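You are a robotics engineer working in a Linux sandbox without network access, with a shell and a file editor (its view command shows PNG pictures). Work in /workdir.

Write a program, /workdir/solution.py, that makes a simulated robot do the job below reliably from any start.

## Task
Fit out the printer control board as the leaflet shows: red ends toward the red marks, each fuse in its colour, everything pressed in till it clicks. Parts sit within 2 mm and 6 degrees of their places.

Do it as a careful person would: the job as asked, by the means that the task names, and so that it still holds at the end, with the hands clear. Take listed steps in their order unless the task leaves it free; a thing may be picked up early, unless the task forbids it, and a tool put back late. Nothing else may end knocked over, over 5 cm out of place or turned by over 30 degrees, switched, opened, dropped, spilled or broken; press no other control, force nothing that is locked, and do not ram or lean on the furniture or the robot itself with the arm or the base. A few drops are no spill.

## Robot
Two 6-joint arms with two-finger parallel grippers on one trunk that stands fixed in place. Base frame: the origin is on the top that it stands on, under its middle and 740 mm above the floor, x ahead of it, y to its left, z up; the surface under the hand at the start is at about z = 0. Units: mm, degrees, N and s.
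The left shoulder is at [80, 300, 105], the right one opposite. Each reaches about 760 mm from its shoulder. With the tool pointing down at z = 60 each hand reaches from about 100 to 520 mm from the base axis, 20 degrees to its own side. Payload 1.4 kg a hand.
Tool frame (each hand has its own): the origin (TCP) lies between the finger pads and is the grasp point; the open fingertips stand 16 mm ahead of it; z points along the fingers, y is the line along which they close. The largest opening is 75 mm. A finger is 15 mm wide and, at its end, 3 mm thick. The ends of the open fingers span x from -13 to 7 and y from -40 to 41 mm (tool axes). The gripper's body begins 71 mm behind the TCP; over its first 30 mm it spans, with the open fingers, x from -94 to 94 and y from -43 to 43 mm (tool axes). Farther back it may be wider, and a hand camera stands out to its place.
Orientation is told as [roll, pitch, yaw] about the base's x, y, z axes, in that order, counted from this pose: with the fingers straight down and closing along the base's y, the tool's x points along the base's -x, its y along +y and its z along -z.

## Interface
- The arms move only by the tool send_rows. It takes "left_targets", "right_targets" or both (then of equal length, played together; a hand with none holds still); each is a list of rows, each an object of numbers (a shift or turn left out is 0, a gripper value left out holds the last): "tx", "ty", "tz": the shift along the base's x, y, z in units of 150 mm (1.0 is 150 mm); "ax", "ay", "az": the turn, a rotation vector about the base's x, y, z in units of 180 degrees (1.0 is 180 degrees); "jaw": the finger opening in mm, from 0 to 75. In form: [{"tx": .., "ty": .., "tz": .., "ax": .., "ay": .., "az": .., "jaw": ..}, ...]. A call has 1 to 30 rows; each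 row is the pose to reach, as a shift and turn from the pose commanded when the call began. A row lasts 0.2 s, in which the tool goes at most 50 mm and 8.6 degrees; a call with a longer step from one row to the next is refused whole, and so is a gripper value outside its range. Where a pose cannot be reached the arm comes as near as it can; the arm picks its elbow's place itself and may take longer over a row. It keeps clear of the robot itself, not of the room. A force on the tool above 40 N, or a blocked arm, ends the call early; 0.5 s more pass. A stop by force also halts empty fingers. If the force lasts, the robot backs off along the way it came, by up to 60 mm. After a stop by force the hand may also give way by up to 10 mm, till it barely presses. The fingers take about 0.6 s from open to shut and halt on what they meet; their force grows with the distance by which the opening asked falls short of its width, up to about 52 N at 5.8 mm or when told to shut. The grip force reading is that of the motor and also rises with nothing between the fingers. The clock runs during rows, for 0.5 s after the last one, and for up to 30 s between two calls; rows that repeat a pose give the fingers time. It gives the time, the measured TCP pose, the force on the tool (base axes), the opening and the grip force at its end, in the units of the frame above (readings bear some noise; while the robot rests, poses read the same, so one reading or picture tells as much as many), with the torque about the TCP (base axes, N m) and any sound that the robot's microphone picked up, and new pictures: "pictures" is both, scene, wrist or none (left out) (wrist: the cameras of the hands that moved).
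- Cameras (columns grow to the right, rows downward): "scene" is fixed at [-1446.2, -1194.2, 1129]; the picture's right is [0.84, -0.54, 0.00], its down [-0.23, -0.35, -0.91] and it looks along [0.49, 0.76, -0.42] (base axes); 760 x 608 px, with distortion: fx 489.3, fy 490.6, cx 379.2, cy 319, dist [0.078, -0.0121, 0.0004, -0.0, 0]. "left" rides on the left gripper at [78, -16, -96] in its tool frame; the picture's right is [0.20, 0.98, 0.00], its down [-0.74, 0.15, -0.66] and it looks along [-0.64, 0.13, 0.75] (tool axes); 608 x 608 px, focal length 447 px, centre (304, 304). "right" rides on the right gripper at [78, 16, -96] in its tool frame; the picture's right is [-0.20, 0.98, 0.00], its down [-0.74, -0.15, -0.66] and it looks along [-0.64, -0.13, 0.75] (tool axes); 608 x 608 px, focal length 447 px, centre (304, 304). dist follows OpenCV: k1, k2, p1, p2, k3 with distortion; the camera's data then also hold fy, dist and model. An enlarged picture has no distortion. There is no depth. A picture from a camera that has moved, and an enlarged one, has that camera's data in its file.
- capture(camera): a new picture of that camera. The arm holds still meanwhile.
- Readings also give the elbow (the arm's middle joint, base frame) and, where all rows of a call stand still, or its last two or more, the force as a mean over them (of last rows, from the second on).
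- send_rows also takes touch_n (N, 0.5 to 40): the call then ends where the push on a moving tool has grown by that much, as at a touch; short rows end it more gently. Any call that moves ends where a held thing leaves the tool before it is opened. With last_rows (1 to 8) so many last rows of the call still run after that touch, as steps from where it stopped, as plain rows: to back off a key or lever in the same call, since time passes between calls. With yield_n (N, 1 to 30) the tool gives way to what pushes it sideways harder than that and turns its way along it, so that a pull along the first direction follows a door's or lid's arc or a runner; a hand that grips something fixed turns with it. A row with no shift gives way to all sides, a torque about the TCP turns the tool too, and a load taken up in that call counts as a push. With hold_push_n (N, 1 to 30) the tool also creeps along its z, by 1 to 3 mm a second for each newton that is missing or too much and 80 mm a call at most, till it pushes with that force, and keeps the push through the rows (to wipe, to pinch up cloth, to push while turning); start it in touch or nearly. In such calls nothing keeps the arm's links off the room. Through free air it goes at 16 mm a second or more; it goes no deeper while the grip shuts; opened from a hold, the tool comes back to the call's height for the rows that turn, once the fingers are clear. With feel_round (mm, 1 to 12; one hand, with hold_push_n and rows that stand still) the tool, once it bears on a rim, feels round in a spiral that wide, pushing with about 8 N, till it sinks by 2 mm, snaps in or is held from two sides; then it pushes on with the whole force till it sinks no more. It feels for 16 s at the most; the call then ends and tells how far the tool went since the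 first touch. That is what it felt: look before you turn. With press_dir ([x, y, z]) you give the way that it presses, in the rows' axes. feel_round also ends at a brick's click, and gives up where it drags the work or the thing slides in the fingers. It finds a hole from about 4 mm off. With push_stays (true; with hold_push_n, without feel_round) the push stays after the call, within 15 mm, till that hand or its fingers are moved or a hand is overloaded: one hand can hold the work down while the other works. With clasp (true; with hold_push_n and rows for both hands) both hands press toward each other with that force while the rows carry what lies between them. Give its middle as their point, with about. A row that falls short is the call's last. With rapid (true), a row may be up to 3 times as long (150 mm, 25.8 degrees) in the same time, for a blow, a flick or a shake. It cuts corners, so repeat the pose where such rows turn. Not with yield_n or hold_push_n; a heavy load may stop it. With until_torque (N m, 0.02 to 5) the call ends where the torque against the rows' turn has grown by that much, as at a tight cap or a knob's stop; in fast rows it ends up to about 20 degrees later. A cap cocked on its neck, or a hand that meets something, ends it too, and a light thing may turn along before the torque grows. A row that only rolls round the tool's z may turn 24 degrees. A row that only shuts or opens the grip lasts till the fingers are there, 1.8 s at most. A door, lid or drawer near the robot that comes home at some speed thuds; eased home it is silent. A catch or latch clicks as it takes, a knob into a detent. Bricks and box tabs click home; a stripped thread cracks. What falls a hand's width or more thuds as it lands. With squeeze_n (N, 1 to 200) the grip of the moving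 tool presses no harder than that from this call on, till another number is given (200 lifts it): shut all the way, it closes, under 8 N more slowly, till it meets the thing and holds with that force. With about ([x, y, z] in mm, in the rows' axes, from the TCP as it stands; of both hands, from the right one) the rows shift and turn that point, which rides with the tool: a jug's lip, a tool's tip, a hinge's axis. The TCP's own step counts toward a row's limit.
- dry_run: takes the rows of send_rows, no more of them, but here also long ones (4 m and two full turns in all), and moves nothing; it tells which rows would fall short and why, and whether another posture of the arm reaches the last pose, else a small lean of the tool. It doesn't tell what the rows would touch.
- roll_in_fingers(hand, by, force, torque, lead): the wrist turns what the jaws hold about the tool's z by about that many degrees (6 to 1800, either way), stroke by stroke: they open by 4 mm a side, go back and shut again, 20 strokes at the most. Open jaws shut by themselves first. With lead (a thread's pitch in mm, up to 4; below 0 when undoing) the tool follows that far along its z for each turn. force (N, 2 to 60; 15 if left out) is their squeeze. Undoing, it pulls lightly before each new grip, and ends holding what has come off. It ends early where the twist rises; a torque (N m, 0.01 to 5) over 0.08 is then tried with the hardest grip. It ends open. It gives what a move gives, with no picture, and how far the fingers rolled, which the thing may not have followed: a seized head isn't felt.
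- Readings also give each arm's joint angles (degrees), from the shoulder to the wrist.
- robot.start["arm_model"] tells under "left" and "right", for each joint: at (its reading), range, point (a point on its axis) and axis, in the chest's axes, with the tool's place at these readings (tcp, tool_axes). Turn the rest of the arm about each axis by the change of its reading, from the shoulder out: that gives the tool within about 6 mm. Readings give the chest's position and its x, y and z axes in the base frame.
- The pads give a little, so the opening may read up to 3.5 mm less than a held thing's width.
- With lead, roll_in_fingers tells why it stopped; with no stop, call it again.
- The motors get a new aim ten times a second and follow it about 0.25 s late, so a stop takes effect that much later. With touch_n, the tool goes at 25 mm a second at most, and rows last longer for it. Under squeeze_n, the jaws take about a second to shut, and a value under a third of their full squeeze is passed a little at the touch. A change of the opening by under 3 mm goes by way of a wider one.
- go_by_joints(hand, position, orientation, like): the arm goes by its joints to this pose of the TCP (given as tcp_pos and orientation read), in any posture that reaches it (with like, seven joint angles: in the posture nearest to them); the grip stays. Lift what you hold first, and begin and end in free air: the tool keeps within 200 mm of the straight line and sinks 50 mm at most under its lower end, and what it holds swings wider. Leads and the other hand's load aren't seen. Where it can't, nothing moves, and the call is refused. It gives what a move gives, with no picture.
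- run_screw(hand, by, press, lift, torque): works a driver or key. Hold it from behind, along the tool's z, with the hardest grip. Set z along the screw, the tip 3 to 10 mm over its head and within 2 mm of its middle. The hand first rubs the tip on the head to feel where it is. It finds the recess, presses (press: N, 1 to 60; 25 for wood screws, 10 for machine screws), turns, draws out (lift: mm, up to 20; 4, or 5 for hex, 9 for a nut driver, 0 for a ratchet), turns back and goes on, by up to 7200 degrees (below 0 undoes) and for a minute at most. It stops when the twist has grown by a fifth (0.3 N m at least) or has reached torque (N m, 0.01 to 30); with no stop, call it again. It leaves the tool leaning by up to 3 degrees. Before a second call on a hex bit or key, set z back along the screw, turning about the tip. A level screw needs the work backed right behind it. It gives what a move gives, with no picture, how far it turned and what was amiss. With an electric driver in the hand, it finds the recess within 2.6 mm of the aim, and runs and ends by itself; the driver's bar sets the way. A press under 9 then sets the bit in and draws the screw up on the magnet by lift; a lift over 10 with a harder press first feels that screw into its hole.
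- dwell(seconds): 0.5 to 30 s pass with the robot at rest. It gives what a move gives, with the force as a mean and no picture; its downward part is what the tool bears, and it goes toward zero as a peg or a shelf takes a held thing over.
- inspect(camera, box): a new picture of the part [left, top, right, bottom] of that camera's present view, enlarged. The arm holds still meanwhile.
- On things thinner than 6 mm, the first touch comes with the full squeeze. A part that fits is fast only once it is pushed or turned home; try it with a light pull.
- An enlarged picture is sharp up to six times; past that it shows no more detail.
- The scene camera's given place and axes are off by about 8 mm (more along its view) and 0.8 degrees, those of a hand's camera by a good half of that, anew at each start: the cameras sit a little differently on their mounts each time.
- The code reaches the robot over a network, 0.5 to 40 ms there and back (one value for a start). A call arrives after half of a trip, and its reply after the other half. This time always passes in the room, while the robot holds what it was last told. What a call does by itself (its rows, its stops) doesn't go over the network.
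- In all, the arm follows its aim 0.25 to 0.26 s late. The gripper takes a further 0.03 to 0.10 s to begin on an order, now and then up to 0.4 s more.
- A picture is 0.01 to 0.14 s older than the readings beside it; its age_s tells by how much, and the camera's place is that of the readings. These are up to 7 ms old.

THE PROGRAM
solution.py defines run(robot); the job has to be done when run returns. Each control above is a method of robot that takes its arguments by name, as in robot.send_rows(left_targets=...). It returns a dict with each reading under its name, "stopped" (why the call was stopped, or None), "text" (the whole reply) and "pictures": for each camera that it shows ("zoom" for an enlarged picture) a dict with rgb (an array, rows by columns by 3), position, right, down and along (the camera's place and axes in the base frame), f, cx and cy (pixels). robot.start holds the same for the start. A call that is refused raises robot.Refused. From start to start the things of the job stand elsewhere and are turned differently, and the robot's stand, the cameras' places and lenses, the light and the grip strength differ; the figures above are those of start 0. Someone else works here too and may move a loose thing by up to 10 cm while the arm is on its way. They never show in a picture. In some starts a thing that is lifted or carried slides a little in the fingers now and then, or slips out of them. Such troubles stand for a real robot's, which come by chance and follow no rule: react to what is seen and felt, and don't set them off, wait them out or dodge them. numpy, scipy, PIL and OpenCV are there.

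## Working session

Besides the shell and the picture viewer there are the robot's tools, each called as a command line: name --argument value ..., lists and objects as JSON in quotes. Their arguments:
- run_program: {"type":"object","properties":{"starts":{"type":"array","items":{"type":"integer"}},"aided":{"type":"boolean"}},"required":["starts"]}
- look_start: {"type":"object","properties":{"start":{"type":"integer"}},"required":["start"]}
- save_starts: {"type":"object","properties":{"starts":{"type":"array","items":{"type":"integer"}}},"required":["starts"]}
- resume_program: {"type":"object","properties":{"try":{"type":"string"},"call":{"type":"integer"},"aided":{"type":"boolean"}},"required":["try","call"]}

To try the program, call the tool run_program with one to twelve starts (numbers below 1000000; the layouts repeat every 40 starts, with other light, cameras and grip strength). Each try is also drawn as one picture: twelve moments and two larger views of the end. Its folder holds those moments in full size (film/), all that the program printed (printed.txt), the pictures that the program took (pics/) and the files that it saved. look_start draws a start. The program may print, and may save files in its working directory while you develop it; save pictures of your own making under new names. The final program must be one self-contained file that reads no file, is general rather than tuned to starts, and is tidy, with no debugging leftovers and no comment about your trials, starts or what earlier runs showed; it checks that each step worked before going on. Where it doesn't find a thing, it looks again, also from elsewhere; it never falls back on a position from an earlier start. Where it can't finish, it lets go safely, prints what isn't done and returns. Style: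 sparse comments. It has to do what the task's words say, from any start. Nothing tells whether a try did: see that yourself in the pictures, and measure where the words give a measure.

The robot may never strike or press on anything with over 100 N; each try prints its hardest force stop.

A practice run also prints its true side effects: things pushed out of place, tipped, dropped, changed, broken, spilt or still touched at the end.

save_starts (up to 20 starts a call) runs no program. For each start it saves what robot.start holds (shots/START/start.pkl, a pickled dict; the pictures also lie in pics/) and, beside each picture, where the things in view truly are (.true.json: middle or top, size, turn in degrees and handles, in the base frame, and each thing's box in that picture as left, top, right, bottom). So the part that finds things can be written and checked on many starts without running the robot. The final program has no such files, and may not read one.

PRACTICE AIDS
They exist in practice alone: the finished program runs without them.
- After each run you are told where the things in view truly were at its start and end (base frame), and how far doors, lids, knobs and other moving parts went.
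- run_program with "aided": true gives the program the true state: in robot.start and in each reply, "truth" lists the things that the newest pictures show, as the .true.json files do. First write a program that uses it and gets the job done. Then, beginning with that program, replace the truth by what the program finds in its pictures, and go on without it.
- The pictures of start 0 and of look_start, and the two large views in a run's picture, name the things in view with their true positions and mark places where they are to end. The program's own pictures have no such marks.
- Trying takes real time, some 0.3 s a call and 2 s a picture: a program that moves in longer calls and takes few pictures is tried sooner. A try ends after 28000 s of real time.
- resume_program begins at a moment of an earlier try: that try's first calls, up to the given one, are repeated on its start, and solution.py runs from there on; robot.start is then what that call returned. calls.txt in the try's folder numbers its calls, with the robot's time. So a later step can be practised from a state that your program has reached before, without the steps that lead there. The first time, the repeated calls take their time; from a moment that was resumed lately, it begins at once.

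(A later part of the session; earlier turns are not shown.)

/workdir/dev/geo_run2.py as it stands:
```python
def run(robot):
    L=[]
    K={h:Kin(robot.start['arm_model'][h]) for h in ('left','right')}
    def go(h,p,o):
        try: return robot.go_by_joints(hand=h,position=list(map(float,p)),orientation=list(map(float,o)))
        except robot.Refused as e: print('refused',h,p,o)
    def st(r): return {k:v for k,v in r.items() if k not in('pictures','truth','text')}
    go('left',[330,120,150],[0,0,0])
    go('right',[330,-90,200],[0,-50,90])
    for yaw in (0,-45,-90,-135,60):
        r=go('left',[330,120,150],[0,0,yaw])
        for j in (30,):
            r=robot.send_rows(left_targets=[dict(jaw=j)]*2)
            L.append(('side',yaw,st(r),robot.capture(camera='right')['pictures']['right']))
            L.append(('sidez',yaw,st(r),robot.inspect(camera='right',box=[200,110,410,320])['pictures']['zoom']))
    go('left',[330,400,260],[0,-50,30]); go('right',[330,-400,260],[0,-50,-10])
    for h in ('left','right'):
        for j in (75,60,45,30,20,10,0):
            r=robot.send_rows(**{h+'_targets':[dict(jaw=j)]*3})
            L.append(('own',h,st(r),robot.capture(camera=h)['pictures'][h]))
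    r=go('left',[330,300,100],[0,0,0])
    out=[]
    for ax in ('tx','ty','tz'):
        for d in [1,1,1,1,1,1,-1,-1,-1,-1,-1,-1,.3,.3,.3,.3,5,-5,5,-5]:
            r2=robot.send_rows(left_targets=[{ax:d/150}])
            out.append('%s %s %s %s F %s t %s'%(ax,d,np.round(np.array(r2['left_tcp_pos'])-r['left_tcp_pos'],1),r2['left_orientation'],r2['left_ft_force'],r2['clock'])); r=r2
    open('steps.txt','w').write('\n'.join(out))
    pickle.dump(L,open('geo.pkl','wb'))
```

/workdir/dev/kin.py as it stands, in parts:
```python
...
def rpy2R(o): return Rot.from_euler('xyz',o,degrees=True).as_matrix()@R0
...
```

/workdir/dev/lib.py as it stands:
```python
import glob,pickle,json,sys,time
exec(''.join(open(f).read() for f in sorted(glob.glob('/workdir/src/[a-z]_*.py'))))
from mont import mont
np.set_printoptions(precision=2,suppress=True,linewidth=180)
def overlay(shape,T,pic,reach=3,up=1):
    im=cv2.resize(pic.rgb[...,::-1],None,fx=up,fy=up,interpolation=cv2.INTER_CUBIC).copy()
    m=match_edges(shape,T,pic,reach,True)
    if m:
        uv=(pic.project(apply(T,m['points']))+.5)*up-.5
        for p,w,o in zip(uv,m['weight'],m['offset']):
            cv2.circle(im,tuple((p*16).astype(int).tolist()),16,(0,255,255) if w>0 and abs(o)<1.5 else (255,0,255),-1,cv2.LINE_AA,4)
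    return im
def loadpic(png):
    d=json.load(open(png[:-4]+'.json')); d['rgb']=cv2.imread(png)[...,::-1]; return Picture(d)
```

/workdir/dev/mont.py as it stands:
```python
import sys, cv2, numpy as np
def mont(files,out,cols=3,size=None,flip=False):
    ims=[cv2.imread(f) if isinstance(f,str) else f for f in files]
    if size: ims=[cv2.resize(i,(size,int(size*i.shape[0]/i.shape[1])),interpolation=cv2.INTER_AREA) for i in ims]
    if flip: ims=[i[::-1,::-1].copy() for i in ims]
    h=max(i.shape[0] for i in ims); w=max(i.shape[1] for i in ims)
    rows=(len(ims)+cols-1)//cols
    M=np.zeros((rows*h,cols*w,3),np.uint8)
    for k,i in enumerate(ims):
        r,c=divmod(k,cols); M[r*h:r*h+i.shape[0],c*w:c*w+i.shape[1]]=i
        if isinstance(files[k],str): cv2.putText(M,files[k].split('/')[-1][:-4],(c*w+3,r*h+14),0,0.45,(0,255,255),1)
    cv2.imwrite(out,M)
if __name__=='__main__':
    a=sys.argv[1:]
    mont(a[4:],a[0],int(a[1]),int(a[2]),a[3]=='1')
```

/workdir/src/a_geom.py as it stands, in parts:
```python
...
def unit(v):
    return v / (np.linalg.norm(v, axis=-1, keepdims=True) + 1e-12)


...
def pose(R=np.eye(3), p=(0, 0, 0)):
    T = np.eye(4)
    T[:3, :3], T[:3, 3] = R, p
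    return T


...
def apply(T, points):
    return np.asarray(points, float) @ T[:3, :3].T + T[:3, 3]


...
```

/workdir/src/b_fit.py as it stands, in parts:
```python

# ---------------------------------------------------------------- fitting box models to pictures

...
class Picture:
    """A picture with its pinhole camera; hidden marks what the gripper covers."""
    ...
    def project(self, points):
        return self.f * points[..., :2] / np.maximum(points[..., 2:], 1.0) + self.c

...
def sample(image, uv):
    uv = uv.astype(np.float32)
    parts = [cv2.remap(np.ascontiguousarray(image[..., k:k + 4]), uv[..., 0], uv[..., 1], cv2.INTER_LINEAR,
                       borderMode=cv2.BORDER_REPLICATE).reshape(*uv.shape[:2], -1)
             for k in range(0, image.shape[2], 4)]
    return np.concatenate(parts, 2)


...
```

View /tmp/m2.png

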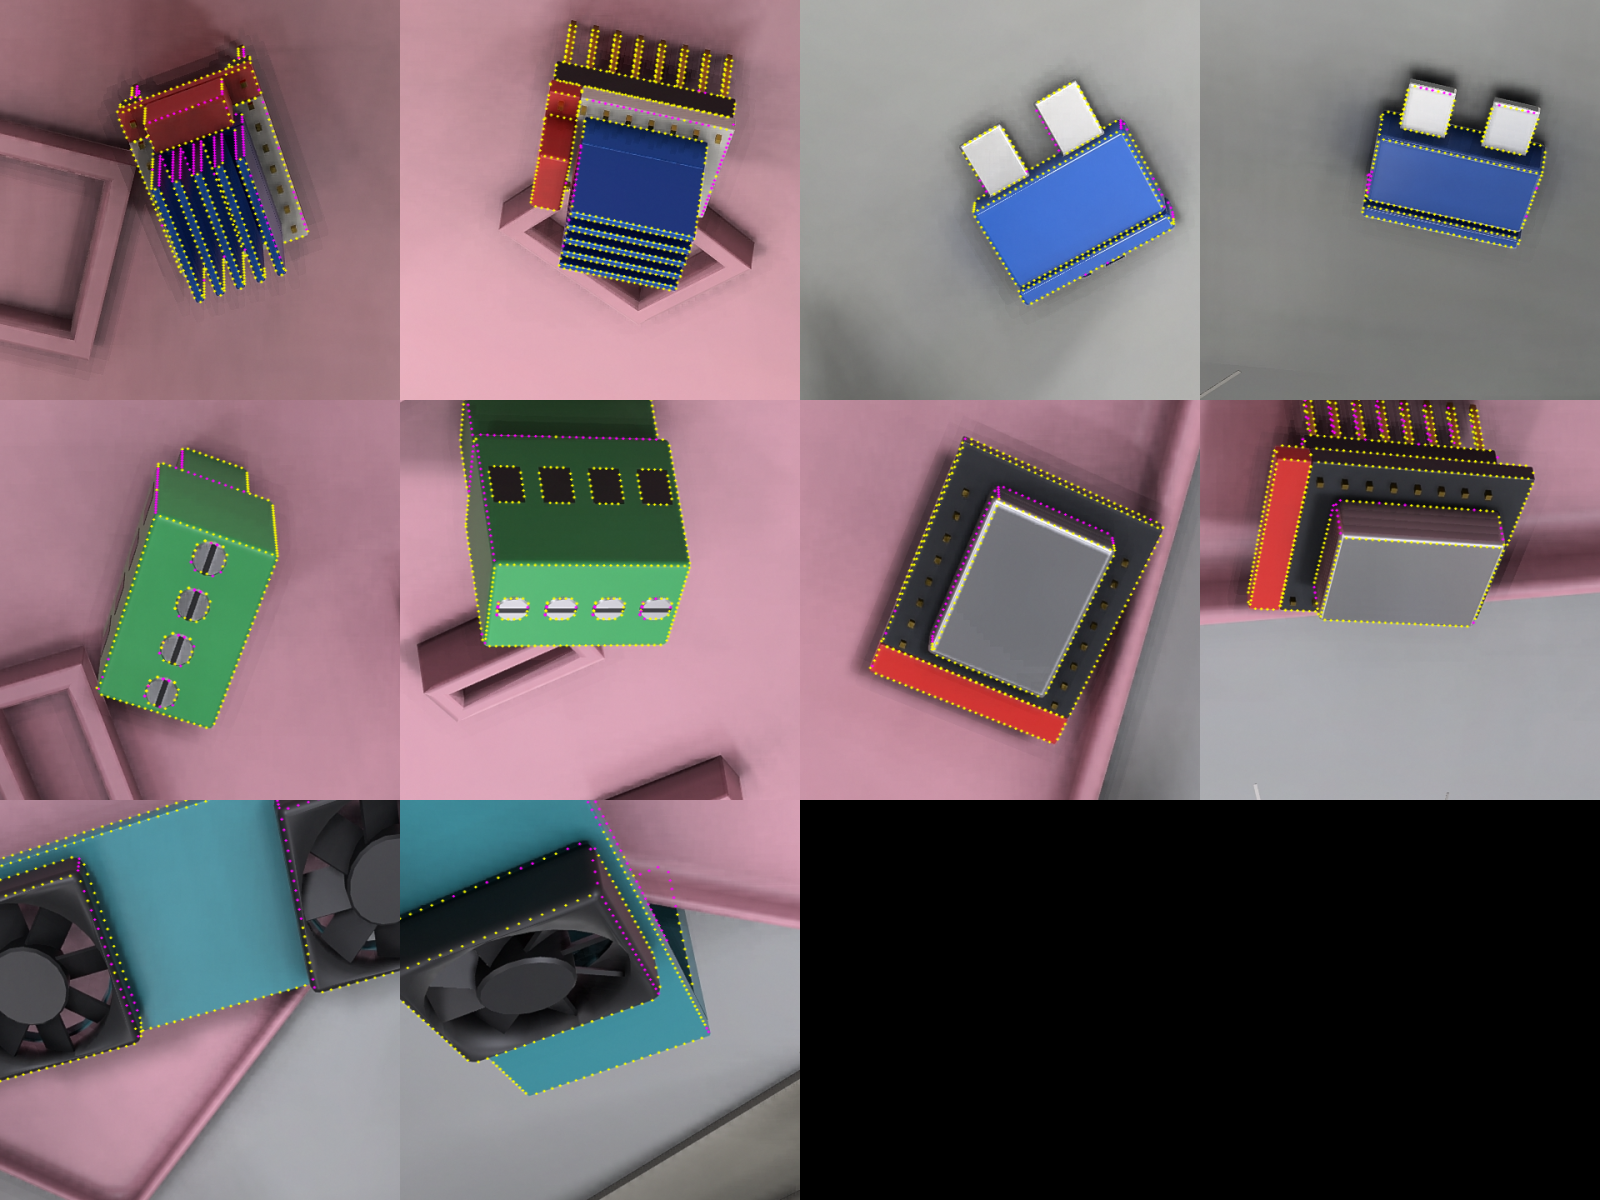

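```bash
cd /workdir/dev; python3 -c "
from lib import *
L=pickle.load(open('../runs/013_start0/geo.pkl','rb'))
ims=[]
for l in L:
    if l[0]=='own' and l[1]=='left' and round(l[2]['left_grip_width']) in (75,30,10,0):
        im=l[3]['rgb'][...,::-1]; ims.append((255*(im/255.)**.55).astype(np.uint8)); print(l[2]['left_grip_width'])
sz=[l for l in L if l[0]=='sidez']
ims+=[(255*(sz[k][3]['rgb'][::-1,::-1,::-1]/255.)**.55).astype(np.uint8) for k in (0,2)]
mont(ims,'/tmp/m.png',3,0)
"
```

```text
74.8
30.2
9.8
0.0
```

View /tmp/m.png

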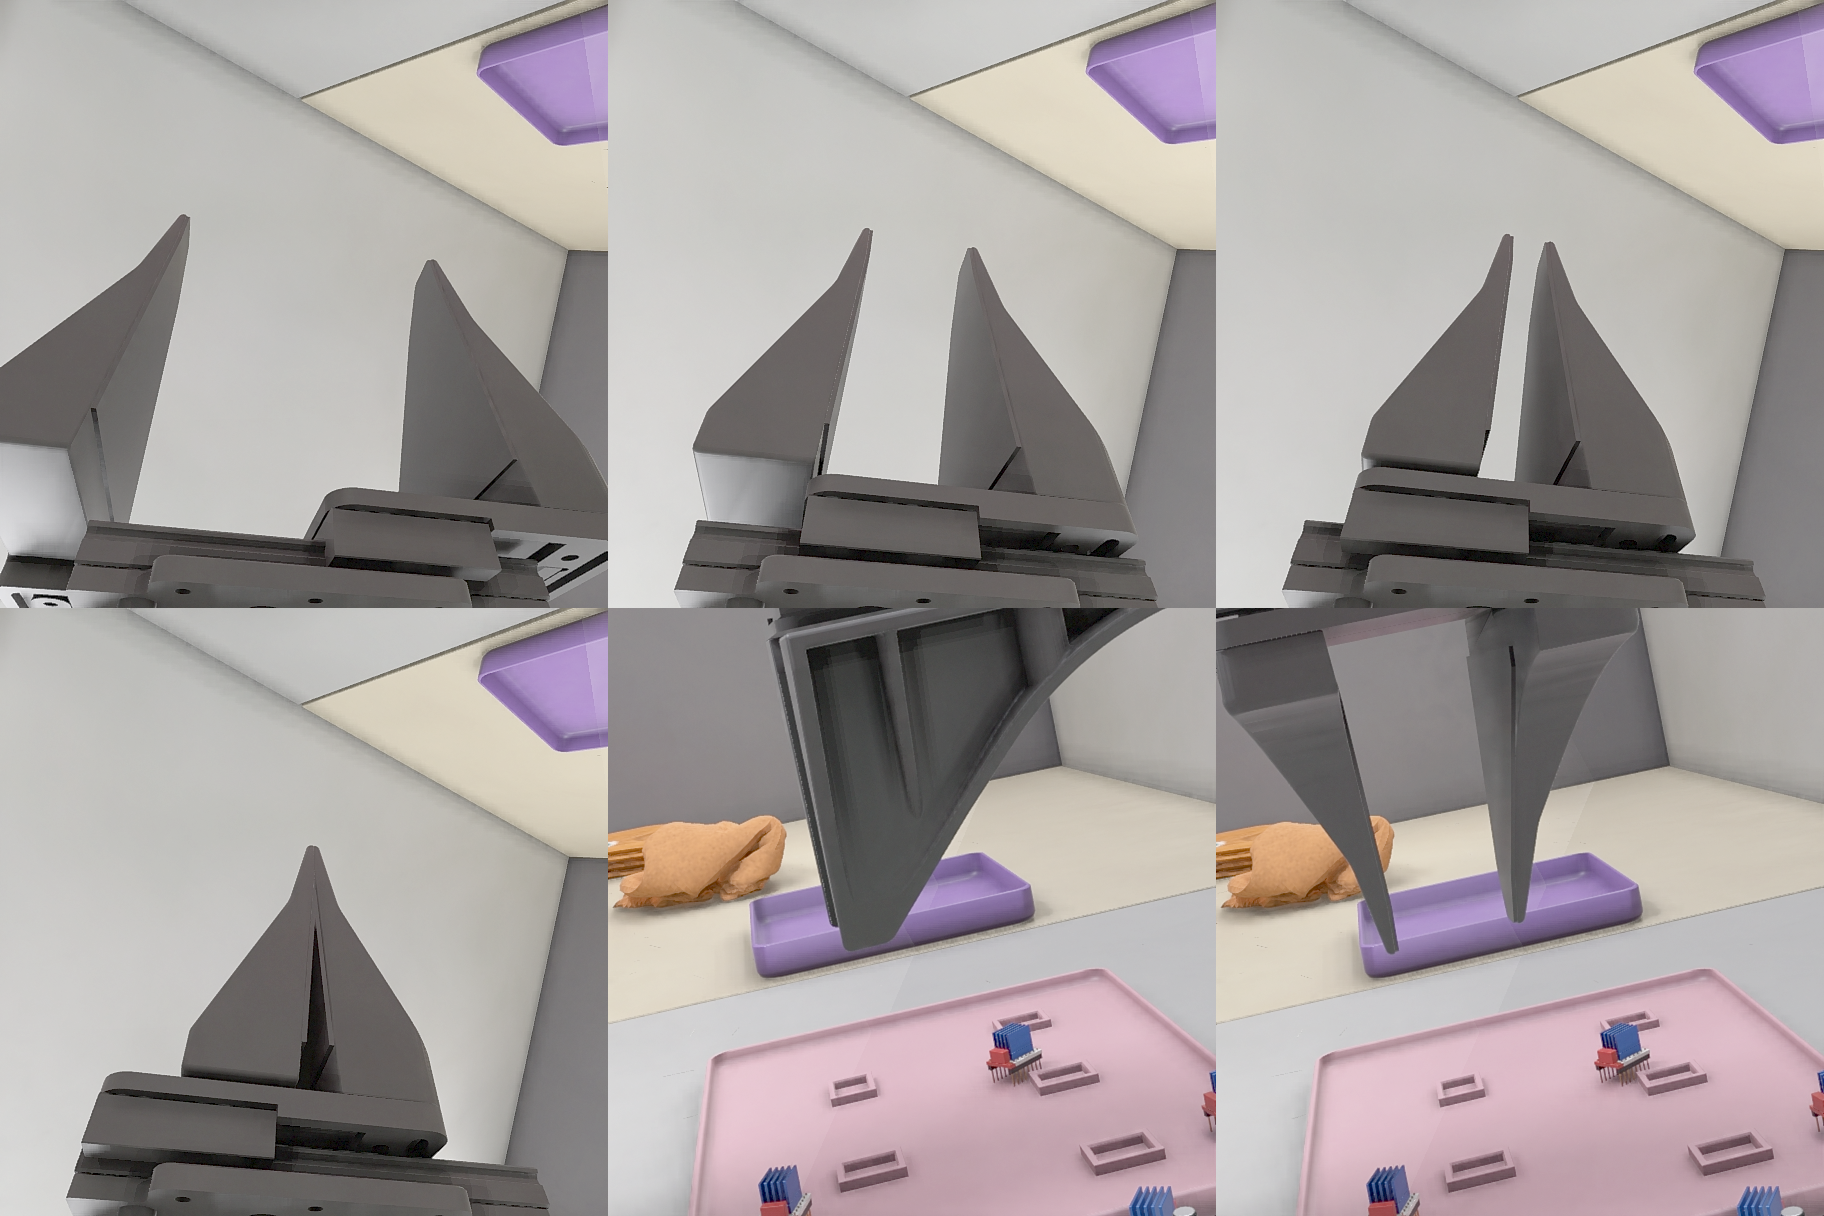

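```bash
cd /workdir/dev; cat > cal_finger.py <<'EOF'
from lib import *
from kin import rpy2R
from scipy.optimize import least_squares
from scipy.sparse import lil_matrix
def tool(st,h): return pose(rpy2R(st[h+'_orientation']),st[h+'_tcp_pos'])
data=[]
L=pickle.load(open('../runs/013_start0/geo.pkl','rb'))
for l in L:
    if l[0]=='own': data.append((('0',l[1]),Picture(l[3]),tool(l[2],l[1]),l[2][l[1]+'_grip_width']))
for s in range(1,16):
    d=pickle.load(open(f'../shots/{s}/start.pkl','rb'))
    for h in ('left','right'): data.append(((s,h),Picture(d['pictures'][h]),tool(d,h),d[h+'_grip_width']))
keys=list(dict.fromkeys(d[0] for d in data))
print((inv(data[0][2])@data[0][1].T),(inv(data[7][2])@data[7][1].T),[d[1].f for d in data[14::6]])
LV=np.array([[16,-6,4,0,1.5],[14.5,-7.5,5,0,2.3],[-4,-17,8,0.6,6.5],[-25,-30,10,1.5,15],[-45,-43,12,2.2,24]],float)
def rails(LV,s,w):
    return np.array([[[x,s*(w/2+y),z] for x,y in ((x1,o),(x1,i),(x0,i),(x0,o))] for z,x0,x1,i,o in LV])
def sd(P,poly):
    h=poly[cv2.convexHull(poly.astype(np.float32),returnPoints=False).ravel()]
    e=unit(np.roll(h,-1,0)-h); n=e[:,::-1]*[1,-1]
    return ((P[:,None]-h)*n).sum(2).max(1)
def res(LV,x,d,P):
    T=inv(inv(d[2])@d[1].T)@pose(rot(x[3:]),x[:3])
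    r=[]
    for s in (-1,1):
        uv=d[1].project(apply(T,rails(LV,s,d[3])))
        r+=[sd(P,uv[k:k+2].reshape(-1,2)) for k in range(len(LV)-1)]
    return np.min(r,0)
pts=[]
for d in data:
    g=d[1].smooth.max(2); m=(g<75).astype(np.uint8); m=cv2.morphologyEx(m,cv2.MORPH_OPEN,np.ones((3,3)))
    n,lab=cv2.connectedComponents(m); m=(lab==lab[590,300]).astype(np.uint8)
    c=np.vstack([c[:,0] for c in cv2.findContours(m,cv2.RETR_EXTERNAL,cv2.CHAIN_APPROX_NONE)[0]]).astype(float)
    c=c[(c[:,1]<390)&(c[:,0]>8)&(c[:,0]<600)]
    gx,gy=cv2.Sobel(g,5,1,0),cv2.Sobel(g,5,0,1); mag=np.hypot(gx,gy); ci=c.astype(int)
    nn=unit(np.c_[gx[ci[:,1],ci[:,0]],gy[ci[:,1],ci[:,0]]]); ts=np.arange(-3,3.01,.25)
    pr=sample(mag[...,None],c[:,None]+ts[None,:,None]*nn[:,None])[...,0]; w=pr**4
    c=c+nn*((w*ts).sum(1)/w.sum(1))[:,None]; c=c[pr.max(1)>70]
    c=c[np.abs(res(LV,np.zeros(6),d,c))<30]
    pts.append(c[::2 if d[0][0]=='0' else 4])
free=np.ones(LV.shape,bool); free[0,0]=free[0,3]=free[1,3]=free[3,0]=free[4,0]=False
nf=free.sum()
def unpack(v):
    A=LV.copy(); A[free]=v[:nf]; return A,v[nf:].reshape(-1,6)
def F(v):
    A,xs=unpack(v)
    return np.concatenate([res(A,xs[keys.index(d[0])],d,P) for d,P in zip(data,pts)]+[(xs/[4,4,4,.4,.4,.4]).ravel()*.5,(v[:nf]-LV[free])*.05])
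v=np.r_[LV[free],np.zeros(6*len(keys))]
S=lil_matrix((len(F(v)),len(v))); a=0
for d,P in zip(data,pts):
    k=keys.index(d[0]); S[a:a+len(P),:nf]=1; S[a:a+len(P),nf+6*k:nf+6*k+6]=1; a+=len(P)
for j in range(6*len(keys)): S[a+j,nf+j]=1
for j in range(nf): S[a+6*len(keys)+j,j]=1
from scipy.optimize._numdiff import approx_derivative
for sc in (6,6,4,3,2,2,1,1,1,.7,.7,.7):
    r=F(v); J=approx_derivative(F,v,method='2-point',abs_step=1e-3,sparsity=S).toarray(); w=np.ones(len(r)); w[:a]=1/(1+(r[:a]/sc)**2)
    v=v-np.linalg.solve(J.T@(J*w[:,None])+1e-3*np.eye(len(v)),J.T@(w*r))
A,xs=unpack(v); print(A); print(np.median(np.abs(F(v)[:a]))); print(xs[:8]); print(xs.mean(0),xs.std(0))
EOF
time python3 cal_finger.py
```

```text
[[  0.2   -0.74  -0.64  78.06]
 [  0.98   0.15   0.13 -16.65]
 [  0.    -0.66   0.76 -95.56]
 [  0.     0.     0.     1.  ]] [[ -0.2   -0.74  -0.64  78.19]
 [  0.98  -0.15  -0.14  16.08]
 [  0.    -0.66   0.75 -97.66]
 [  0.     0.     0.     1.  ]] [447.3, 447.3, 447.3, 447.3, 447.3]
[[ 16.    -8.27   3.58   0.   -65.35]
 [ 18.45  -4.54   7.67   0.     0.88]
 [ -9.74 -28.94   5.91   0.58   7.84]
 [-25.   -38.6    6.44   1.83  13.74]
 [-45.   -43.     6.13   3.    22.61]]
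0.4747533786374385
[[-0.91  1.38  4.88 -0.03  0.62  0.11]
 [ 2.23 -1.01 -3.43  0.14  0.64  0.16]
 [-6.91 -0.59  8.07 -0.21  0.09 -1.08]
 [ 5.78  2.96 -6.81  0.3   0.4  -0.31]
 [-0.96  1.74  7.39  0.38 -0.01 -0.36]
 [-0.01 -8.2  -0.8   0.31  0.21 -0.31]
 [ 6.1   0.07 -4.27  0.09  0.61  0.2 ]
 [-1.3   0.17 -3.94 -0.05  0.9  -0.34]]
[-0.15 -0.43 -1.53  0.21  0.13 -0.11] [3.83 2.91 4.9  1.47 1.15 0.83]
real	0m20.886s
user	0m21.306s
sys	0m1.052s
```

```bash
cd /workdir; ls; ls src dev runs; cat src/a_geom.py; cat src/b_fit.py
```

```text
alltruth.txt
dev
pics
runs
shots
solution.py
src
start0
dev:
cal_board.py
cal_finger.py
cal_parts.py
calib.py
geo_run.py
geo_run2.py
kin.py
lib.py
mont.py
rect.py
sv.py
sv2.py

runs:
003_start1
004_start0
005_start0
006_start0
007_start0
008_start0
008_start1
008_start2
008_start3
009_start4
010_start4
010_start9
011_start0
011_start1
011_start10
011_start11
011_start12
011_start13
011_start2
011_start3
011_start5
011_start6
011_start7
011_start8
012_start0
013_start0

src:
a_geom.py
b_fit.py
import itertools

import cv2
import numpy as np
from scipy.spatial.transform import Rotation

X, Y, Z = np.eye(3)
DOWN = np.diag([-1.0, 1.0, -1.0])


# ---------------------------------------------------------------- geometry

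def unit(v):
    return v / (np.linalg.norm(v, axis=-1, keepdims=True) + 1e-12)


def rot(v):
    """Rotation matrix of a rotation vector in degrees."""
    return cv2.Rodrigues(np.radians(np.asarray(v, float)))[0]


def rotvec(R):
    return Rotation.from_matrix(R).as_rotvec(degrees=True)


def angle(a, b):
    return float(np.degrees(np.arccos(np.clip(unit(a) @ unit(b), -1, 1))))


def turn_onto(a, b):
    axis = np.cross(a, b)
    if np.linalg.norm(axis) < 1e-6:
        axis = np.cross(a, X if abs(a[0]) < 0.9 else Y)
    return rot(unit(axis) * angle(a, b))


def pose(R=np.eye(3), p=(0, 0, 0)):
    T = np.eye(4)
    T[:3, :3], T[:3, 3] = R, p
    return T


def inv(T):
    return pose(T[:3, :3].T, -T[:3, :3].T @ T[:3, 3])


def apply(T, points):
    return np.asarray(points, float) @ T[:3, :3].T + T[:3, 3]


def shifted(T, d):
    return pose(T[:3, :3], T[:3, 3] + d)


def turned(T, R, about):
    return pose(R @ T[:3, :3], about + R @ (T[:3, 3] - about))


def gap(A, B):
    """Distance (mm) and angle (degrees) between two poses."""
    return (float(np.linalg.norm(A[:3, 3] - B[:3, 3])),
            float(np.linalg.norm(rotvec(A[:3, :3] @ B[:3, :3].T))))


def blend(A, B, s):
    return pose(rot(s * rotvec(B[:3, :3] @ A[:3, :3].T)) @ A[:3, :3], A[:3, 3] + s * (B[:3, 3] - A[:3, 3]))


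def frame(x, y, z):
    u, _, vt = np.linalg.svd(np.array([x, y, z], float).T)
    return u @ vt


def heading(T):
    return float(np.degrees(np.arctan2(T[1, 0], T[0, 0])))


# ---------------------------------------------------------------- fitting box models to pictures

NONE, RED, BLUE, GREEN, TEAL, DARK, PALE, GOLD, PINK = range(9)
SIGNS = np.array(list(itertools.product((-1.0, 1.0), repeat=3)))
FACES = [(axis, side, [k for k in np.array(order) if SIGNS[k, axis] == side])
         for axis, order in enumerate(([0, 1, 3, 2, 4, 5, 7, 6], [0, 1, 5, 4, 2, 3, 7, 6], [0, 2, 6, 4, 1, 3, 7, 5]))
         for side in (-1, 1)]


def box(colour, size, z0, x=0.0, y=0.0, bevel=0.0):
    return (x, y, z0 + size[2] / 2, size[0] / 2, size[1] / 2, size[2] / 2, colour, bevel)


class Shape:
    """A rigid thing made of coloured boxes, with sample points along its edges."""

    def __init__(self, boxes, step=1.0, counts=None):
        b = np.array(boxes, float)
        self.mid, self.half, self.colour = b[:, :3], b[:, 3:6], b[:, 6].astype(int)
        self.corners = self.mid[:, None] + self.half[:, None] * SIGNS
        self.low, self.high = self.corners.min((0, 1)), self.corners.max((0, 1))
        self.centre = (self.low + self.high) / 2
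        self.radius = float(np.linalg.norm(self.high - self.low) / 2)
        self.counts = np.floor(2 * self.half / step - 0.3).astype(int).clip(0) if counts is None else counts
        rows = []
        for k, (mid, half) in enumerate(zip(self.mid, self.half)):
            for a in range(3):
                n = self.counts[k, a]
                e, e1, e2 = np.roll(np.eye(3), -a, 0)
                for s1, s2, i in itertools.product((-1, 1), (-1, 1), range(n)):
                    p = mid + half * (s1 * e1 + s2 * e2 + e * (2 * (i + 1) / (n + 1) - 1))
                    rows.append([*p, *e, *(s1 * e1), *(s2 * e2), k, b[k, 7]])
        rows = np.array(rows)
        self.point, self.along, self.n1, self.n2 = (rows[:, i:i + 3] for i in (0, 3, 6, 9))
        self.owner, self.bevel = rows[:, 12].astype(int), rows[:, 13]

    def cast(self, eye, points):
        """First box, face and distance on the rays from eye through points."""
        d = unit(points - eye).astype(np.float32)
        d[d == 0] = 1e-9
        a = (self.mid - eye).astype(np.float32)[None] / d[:, None]
        h = self.half.astype(np.float32)[None] / np.abs(d)[:, None]
        near = a - h
        t = near.max(2)
        t[(t > (a + h).min(2)) | (t < 0)] = np.inf
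        first = t.argmin(1)
        n = np.arange(len(d))
        return np.where(np.isfinite(t[n, first]), first, -1), near[n, first].argmax(1), t[n, first]

    def edges(self, eye, keep):
        """Of the samples in keep, those seen from eye, with their outward direction and both colours."""
        v = eye - self.point
        f1, f2 = (v * self.n1).sum(1) > 0, (v * self.n2).sum(1) > 0
        i = np.flatnonzero((f1 | f2) & keep)
        v, outline = v[i], (f1 ^ f2)[i]
        out = unit(np.cross(self.along[i], v))
        out *= np.sign((out * (self.n1[i] + self.n2[i])).sum(1) + 1e-9)[:, None]
        dist = np.linalg.norm(v, axis=1)
        b_in, f_in, t_in = self.cast(eye, self.point[i] - 0.12 * out)
        b_out, f_out, t_out = self.cast(eye, self.point[i] + 0.12 * out)
        c_in, c_out = self.colour[b_in], np.where(b_out < 0, NONE, self.colour[b_out])
        ok = (b_in == self.owner[i]) & (np.abs(t_in - dist) < 1.0) & (t_out > dist - 1.0)
        ok &= ~((c_in == c_out) & (f_in == f_out) & (t_out < dist + 1.0)) & (c_in != NONE)
        return i[ok], out[ok], outline[ok], c_in[ok], c_out[ok]

    def rounded(self, i, out, outline):
        diagonal = self.n1[i] + self.n2[i]
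        return self.point[i] + self.bevel[i, None] * (np.where(outline[:, None], out, diagonal * 0.707) - diagonal)


def ramp(x, a, b):
    return np.clip((x - a) / (b - a), 0, 1)


def colour_maps(rgb):
    """How well each pixel fits each colour, from 0 to 1."""
    h, s, v = cv2.split(cv2.cvtColor(rgb.astype(np.float32) / 255, cv2.COLOR_RGB2HSV))
    lit = ramp(v * s, 0.04, 0.10)

    def hue(mid, width):
        return ramp(np.abs((h - mid + 180) % 360 - 180), width + 8, width)

    maps = np.zeros(h.shape + (9,), np.float32)
    maps[..., RED] = hue(2, 10) * ramp(s, 0.45, 0.60) * lit
    maps[..., BLUE] = hue(228, 19) * ramp(s, 0.30, 0.50) * lit
    maps[..., GREEN] = hue(132, 28) * ramp(s, 0.18, 0.33) * lit
    maps[..., TEAL] = hue(187, 16) * ramp(s, 0.20, 0.36) * lit
    maps[..., GOLD] = hue(36, 14) * ramp(s, 0.45, 0.60) * lit
    maps[..., PINK] = hue(342, 16) * ramp(s, 0.12, 0.20) * lit * (1 - maps[..., RED])
    plain = 1 - maps.max(2)
    maps[..., DARK] = ramp(v, 0.42, 0.28) * plain
    maps[..., PALE] = ramp(v, 0.25, 0.40) * plain
    return maps


class Picture:
    """A picture with its pinhole camera; hidden marks what the gripper covers."""

    def __init__(self, data):
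        self.rgb = np.ascontiguousarray(data["rgb"])
        self.f, self.c = float(data["f"]), np.array([data["cx"], data["cy"]], float) - 0.5
        self.size = np.array(self.rgb.shape[1::-1])
        self.T = pose(frame(data["right"], data["down"], data["along"]), data["position"])
        self.hidden = np.zeros(self.rgb.shape[:2], np.uint8)
        self.smooth = cv2.GaussianBlur(self.rgb.astype(np.float32), (0, 0), 0.7)
        self.maps = colour_maps(self.smooth)

    def project(self, points):
        return self.f * points[..., :2] / np.maximum(points[..., 2:], 1.0) + self.c

    def ray(self, uv):
        uv = np.asarray(uv, float)
        return unit(np.concatenate([(uv - self.c) / self.f, np.ones(uv.shape[:-1] + (1,))], -1))

    def sees(self, uv, border=3):
        ok = ((uv > border) & (uv < self.size - 1 - border)).all(1)
        at = uv[ok].round().astype(int)
        ok[ok] = self.hidden[at[:, 1], at[:, 0]] == 0
        return ok


def sample(image, uv):
    uv = uv.astype(np.float32)
    parts = [cv2.remap(np.ascontiguousarray(image[..., k:k + 4]), uv[..., 0], uv[..., 1], cv2.INTER_LINEAR,
                       borderMode=cv2.BORDER_REPLICATE).reshape(*uv.shape[:2], -1)
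             for k in range(0, image.shape[2], 4)]
    return np.concatenate(parts, 2)


def match_edges(shape, T, pic, reach, fine):
    """Search across each visible edge of the shape (posed by T in the camera) for its place in the picture."""
    eye = inv(T)[:3, 3]
    i, out, outline, c_in, c_out = shape.edges(eye, pic.sees(pic.project(apply(T, shape.point))))
    if not fine:
        k = c_in != c_out
        i, out, outline, c_in, c_out = i[k], out[k], outline[k], c_in[k], c_out[k]
    if len(i) < 8:
        return None
    points = shape.rounded(i, out, outline)
    uv = pic.project(apply(T, points))
    along = unit(pic.project(apply(T, points + 0.1 * shape.along[i])) - uv)
    normal = along[:, ::-1] * [1, -1]
    normal *= np.sign(((pic.project(apply(T, points + 0.1 * out)) - uv) * normal).sum(1))[:, None]
    n, w = 8, 3
    pitch = max(reach / n, 0.4 if fine else 0.6)
    ts = np.arange(-n - w, n + w + 1) * pitch
    line = uv[:, None] + ts[None, :, None] * normal[:, None]
    maps = sample(pic.maps, line)
    rows = np.arange(len(i))
    p_in = maps[rows, :, c_in]
    p_out = np.where((c_out == NONE)[:, None], 1 - p_in, maps[rows, :, c_out])

    def sides(a):
        c = np.cumsum(np.concatenate([a[:, :1] * 0, a], 1), 1)
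        return (c[:, w:-w - 1] - c[:, :-2 * w - 1]) / w, (c[:, 2 * w + 1:] - c[:, w + 1:-w]) / w

    before, after = sides(p_in - p_out)
    step = (before - after) / 2
    if fine:
        rgb = sum(sample(pic.smooth, line + k * along[:, None]) for k in (-1.5, 0, 1.5)) / 3
        k = max(1, int(round(0.8 / pitch)))
        change = np.linalg.norm(rgb[:, w + k:len(ts) - w + k] - rgb[:, w - k:len(ts) - w - k], axis=2)
        plausible = np.where((c_in == c_out)[:, None], 0.5 * np.minimum(*sides(p_in)), ramp(step, -0.05, 0.25))
        peak = np.zeros(change.shape, bool)
        peak[:, 1:-1] = (change[:, 1:-1] >= change[:, :-2]) & (change[:, 1:-1] > change[:, 2:])
        curve, score = change, peak * plausible * change / (change + 25) * (change > 6)
    else:
        curve, score = step, step
    best = (score * (1 - 0.5 * (np.arange(-n, n + 1) / n) ** 2))[:, 1:-1].argmax(1) + 1
    a, b, c = (curve[rows, best + k] for k in (-1, 0, 1))
    offset = (best - n + np.clip(0.5 * (c - a) / np.maximum(2 * b - a - c, 1e-6), -0.5, 0.5)) * pitch
    weight = score[rows, best]
    weight *= weight > (0.08 if fine else 0.2)
    return dict(index=i, out=out, outline=outline, points=points, normal=normal, weight=weight,
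                target=uv + offset[:, None] * normal, offset=offset, strong=c_in != c_out)


def nudge(T, x, about):
    """T moved by a shift x[:3] and a turn x[3:] about a point, both in the shape's own axes."""
    return T @ shifted(turned(np.eye(4), rot(x[3:]), about), x[:3])


def fit(shape, T, views, reaches=(2.0, 1.0, 0.6), finish=(0.5, 0.3), prior=None):
    """Refine the pose T of a shape in the frame of views: a list of (picture, camera pose).

    Reaches are in mm; prior is (pose, 6x6 information matrix). Gives the pose, the share of
    its edges that were found, and the information that the pictures gave."""
    found, info = 0.0, np.zeros((6, 6))
    for reach, fine in [(r, False) for r in reaches] + [(r, True) for r in finish]:
        matches = []
        for pic, cam in views:
            local = inv(cam) @ T
            scale = pic.f / max(apply(local, shape.centre)[2], 60.0)
            pixels = max(reach * scale, 2.5)
            m = match_edges(shape, local, pic, pixels, fine)
            if m:
                matches.append((pic, inv(cam), m, pixels))
        if not matches:
            return T, 0.0, info
        for cut in (0.8, 0.5, 0.35, 0.3):
            info, pull, hits, total = np.zeros((6, 6)), np.zeros(6), 0, 1
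            for pic, back, m, pixels in matches:
                local = back @ T
                p = apply(local, m["points"])
                r = ((m["target"] - pic.project(p)) * m["normal"]).sum(1)
                g = np.c_[m["normal"], -(m["normal"] * p[:, :2]).sum(1) / p[:, 2]] * (pic.f / p[:, 2:]) @ local[:3, :3]
                J = np.c_[g, np.radians(np.cross(m["points"] - shape.centre, g))]
                w = m["weight"] / (1 + (r / (cut * pixels)) ** 2) ** 2 / (0.5 + (0.3 * pixels) ** 2) * 0.25
                info += J.T @ (J * w[:, None])
                pull += J.T @ (w * r)
                hits += ((m["weight"] > 0) & (np.abs(r) < 0.45 * pixels) & m["strong"]).sum()
                total += m["strong"].sum()
            found = hits / total
            H = info + np.diag([0.05] * 3 + [0.005] * 3)
            if prior is not None:
                d = inv(T) @ prior[0]
                H = H + prior[1]
                pull += prior[1] @ np.r_[apply(d, shape.centre) - shape.centre, rotvec(d[:3, :3])]
            T = nudge(T, np.linalg.solve(H, pull), shape.centre)
    return T, found, info


def draw(shape, T, project, size):
    """Picture of the colours of a shape posed by T in the camera."""
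    image = np.zeros(size[::-1], np.uint8)
    eye = inv(T)[:3, 3]
    uv = np.round(project(apply(T, shape.corners)) * 16).clip(-1e6, 1e6).astype(np.int32)
    d = eye - shape.mid
    apart = np.abs(shape.mid[:, None] - shape.mid[None]) > shape.half[:, None] + shape.half[None] - 0.15
    ahead = np.sign(shape.mid[:, None] - shape.mid[None]) * np.sign(d)[None] * (np.abs(d) > shape.half)[None] > 0
    covers = (apart & ahead).any(2) & ~(apart & ~ahead & ahead.transpose(1, 0, 2)).any(2)
    covers &= ~covers.T
    left = list(np.argsort(-np.linalg.norm(d, axis=1)))
    while left:
        k = left.pop(int(covers[np.ix_(left, left)].sum(1).argmin()))
        cv2.fillConvexPoly(image, cv2.convexHull(uv[k]), int(shape.colour[k]) or 9, 8, 4)
    return image


class Patch:
    """A shrunken part of a picture, in which poses of a shape are scored by their colours."""
    GAIN = {RED: 2.0, BLUE: 1.5, GREEN: 1.0, TEAL: 1.0, DARK: 0.7, PALE: 0.15, GOLD: 0.5}

    def __init__(self, pic, middle, half, size, gain=GAIN):
        self.pic, self.size = pic, size
        self.scale = size / (2.0 * half)
        self.origin = np.asarray(middle, float) - half
        M = np.c_[np.eye(2) * self.scale, -self.origin * self.scale]
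        blur = max(0.4 / self.scale, 0.3)

        def shrink(a):
            return cv2.warpAffine(cv2.GaussianBlur(a, (0, 0), blur), M, (size, size))

        self.seen = shrink((pic.hidden == 0).astype(np.float32))
        self.gain = {c: (shrink(np.ascontiguousarray(pic.maps[..., c])) * (g + 0.8) - 0.8) * self.seen
                     for c, g in gain.items()}

    def slide(self, shape, T, slack):
        """Best shift of the posed shape across the view: score, share of the best possible score, pose."""
        side = self.size - 2 * slack
        image = draw(shape, T, lambda p: (self.pic.project(p) - self.origin) * self.scale - slack, (side, side))
        total = np.zeros((2 * slack + 1,) * 2, np.float32)
        for c in set(shape.colour) & set(self.gain):
            total += cv2.matchTemplate(self.gain[c], (image == c).astype(np.float32), cv2.TM_CCORR)
        v, u = np.unravel_index(total.argmax(), total.shape)
        seen = self.seen[v:v + side, u:u + side]
        most = sum(self.GAIN[c] * seen[image == c].sum() for c in set(shape.colour) & set(self.gain))
        a = self.origin + self.size / 2 / self.scale
        R = turn_onto(self.pic.ray(a), self.pic.ray(a + (np.array([u, v]) - slack) / self.scale))
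        return float(total[v, u]), float(total[v, u] / (most + 1e-6)), pose(R) @ T
```

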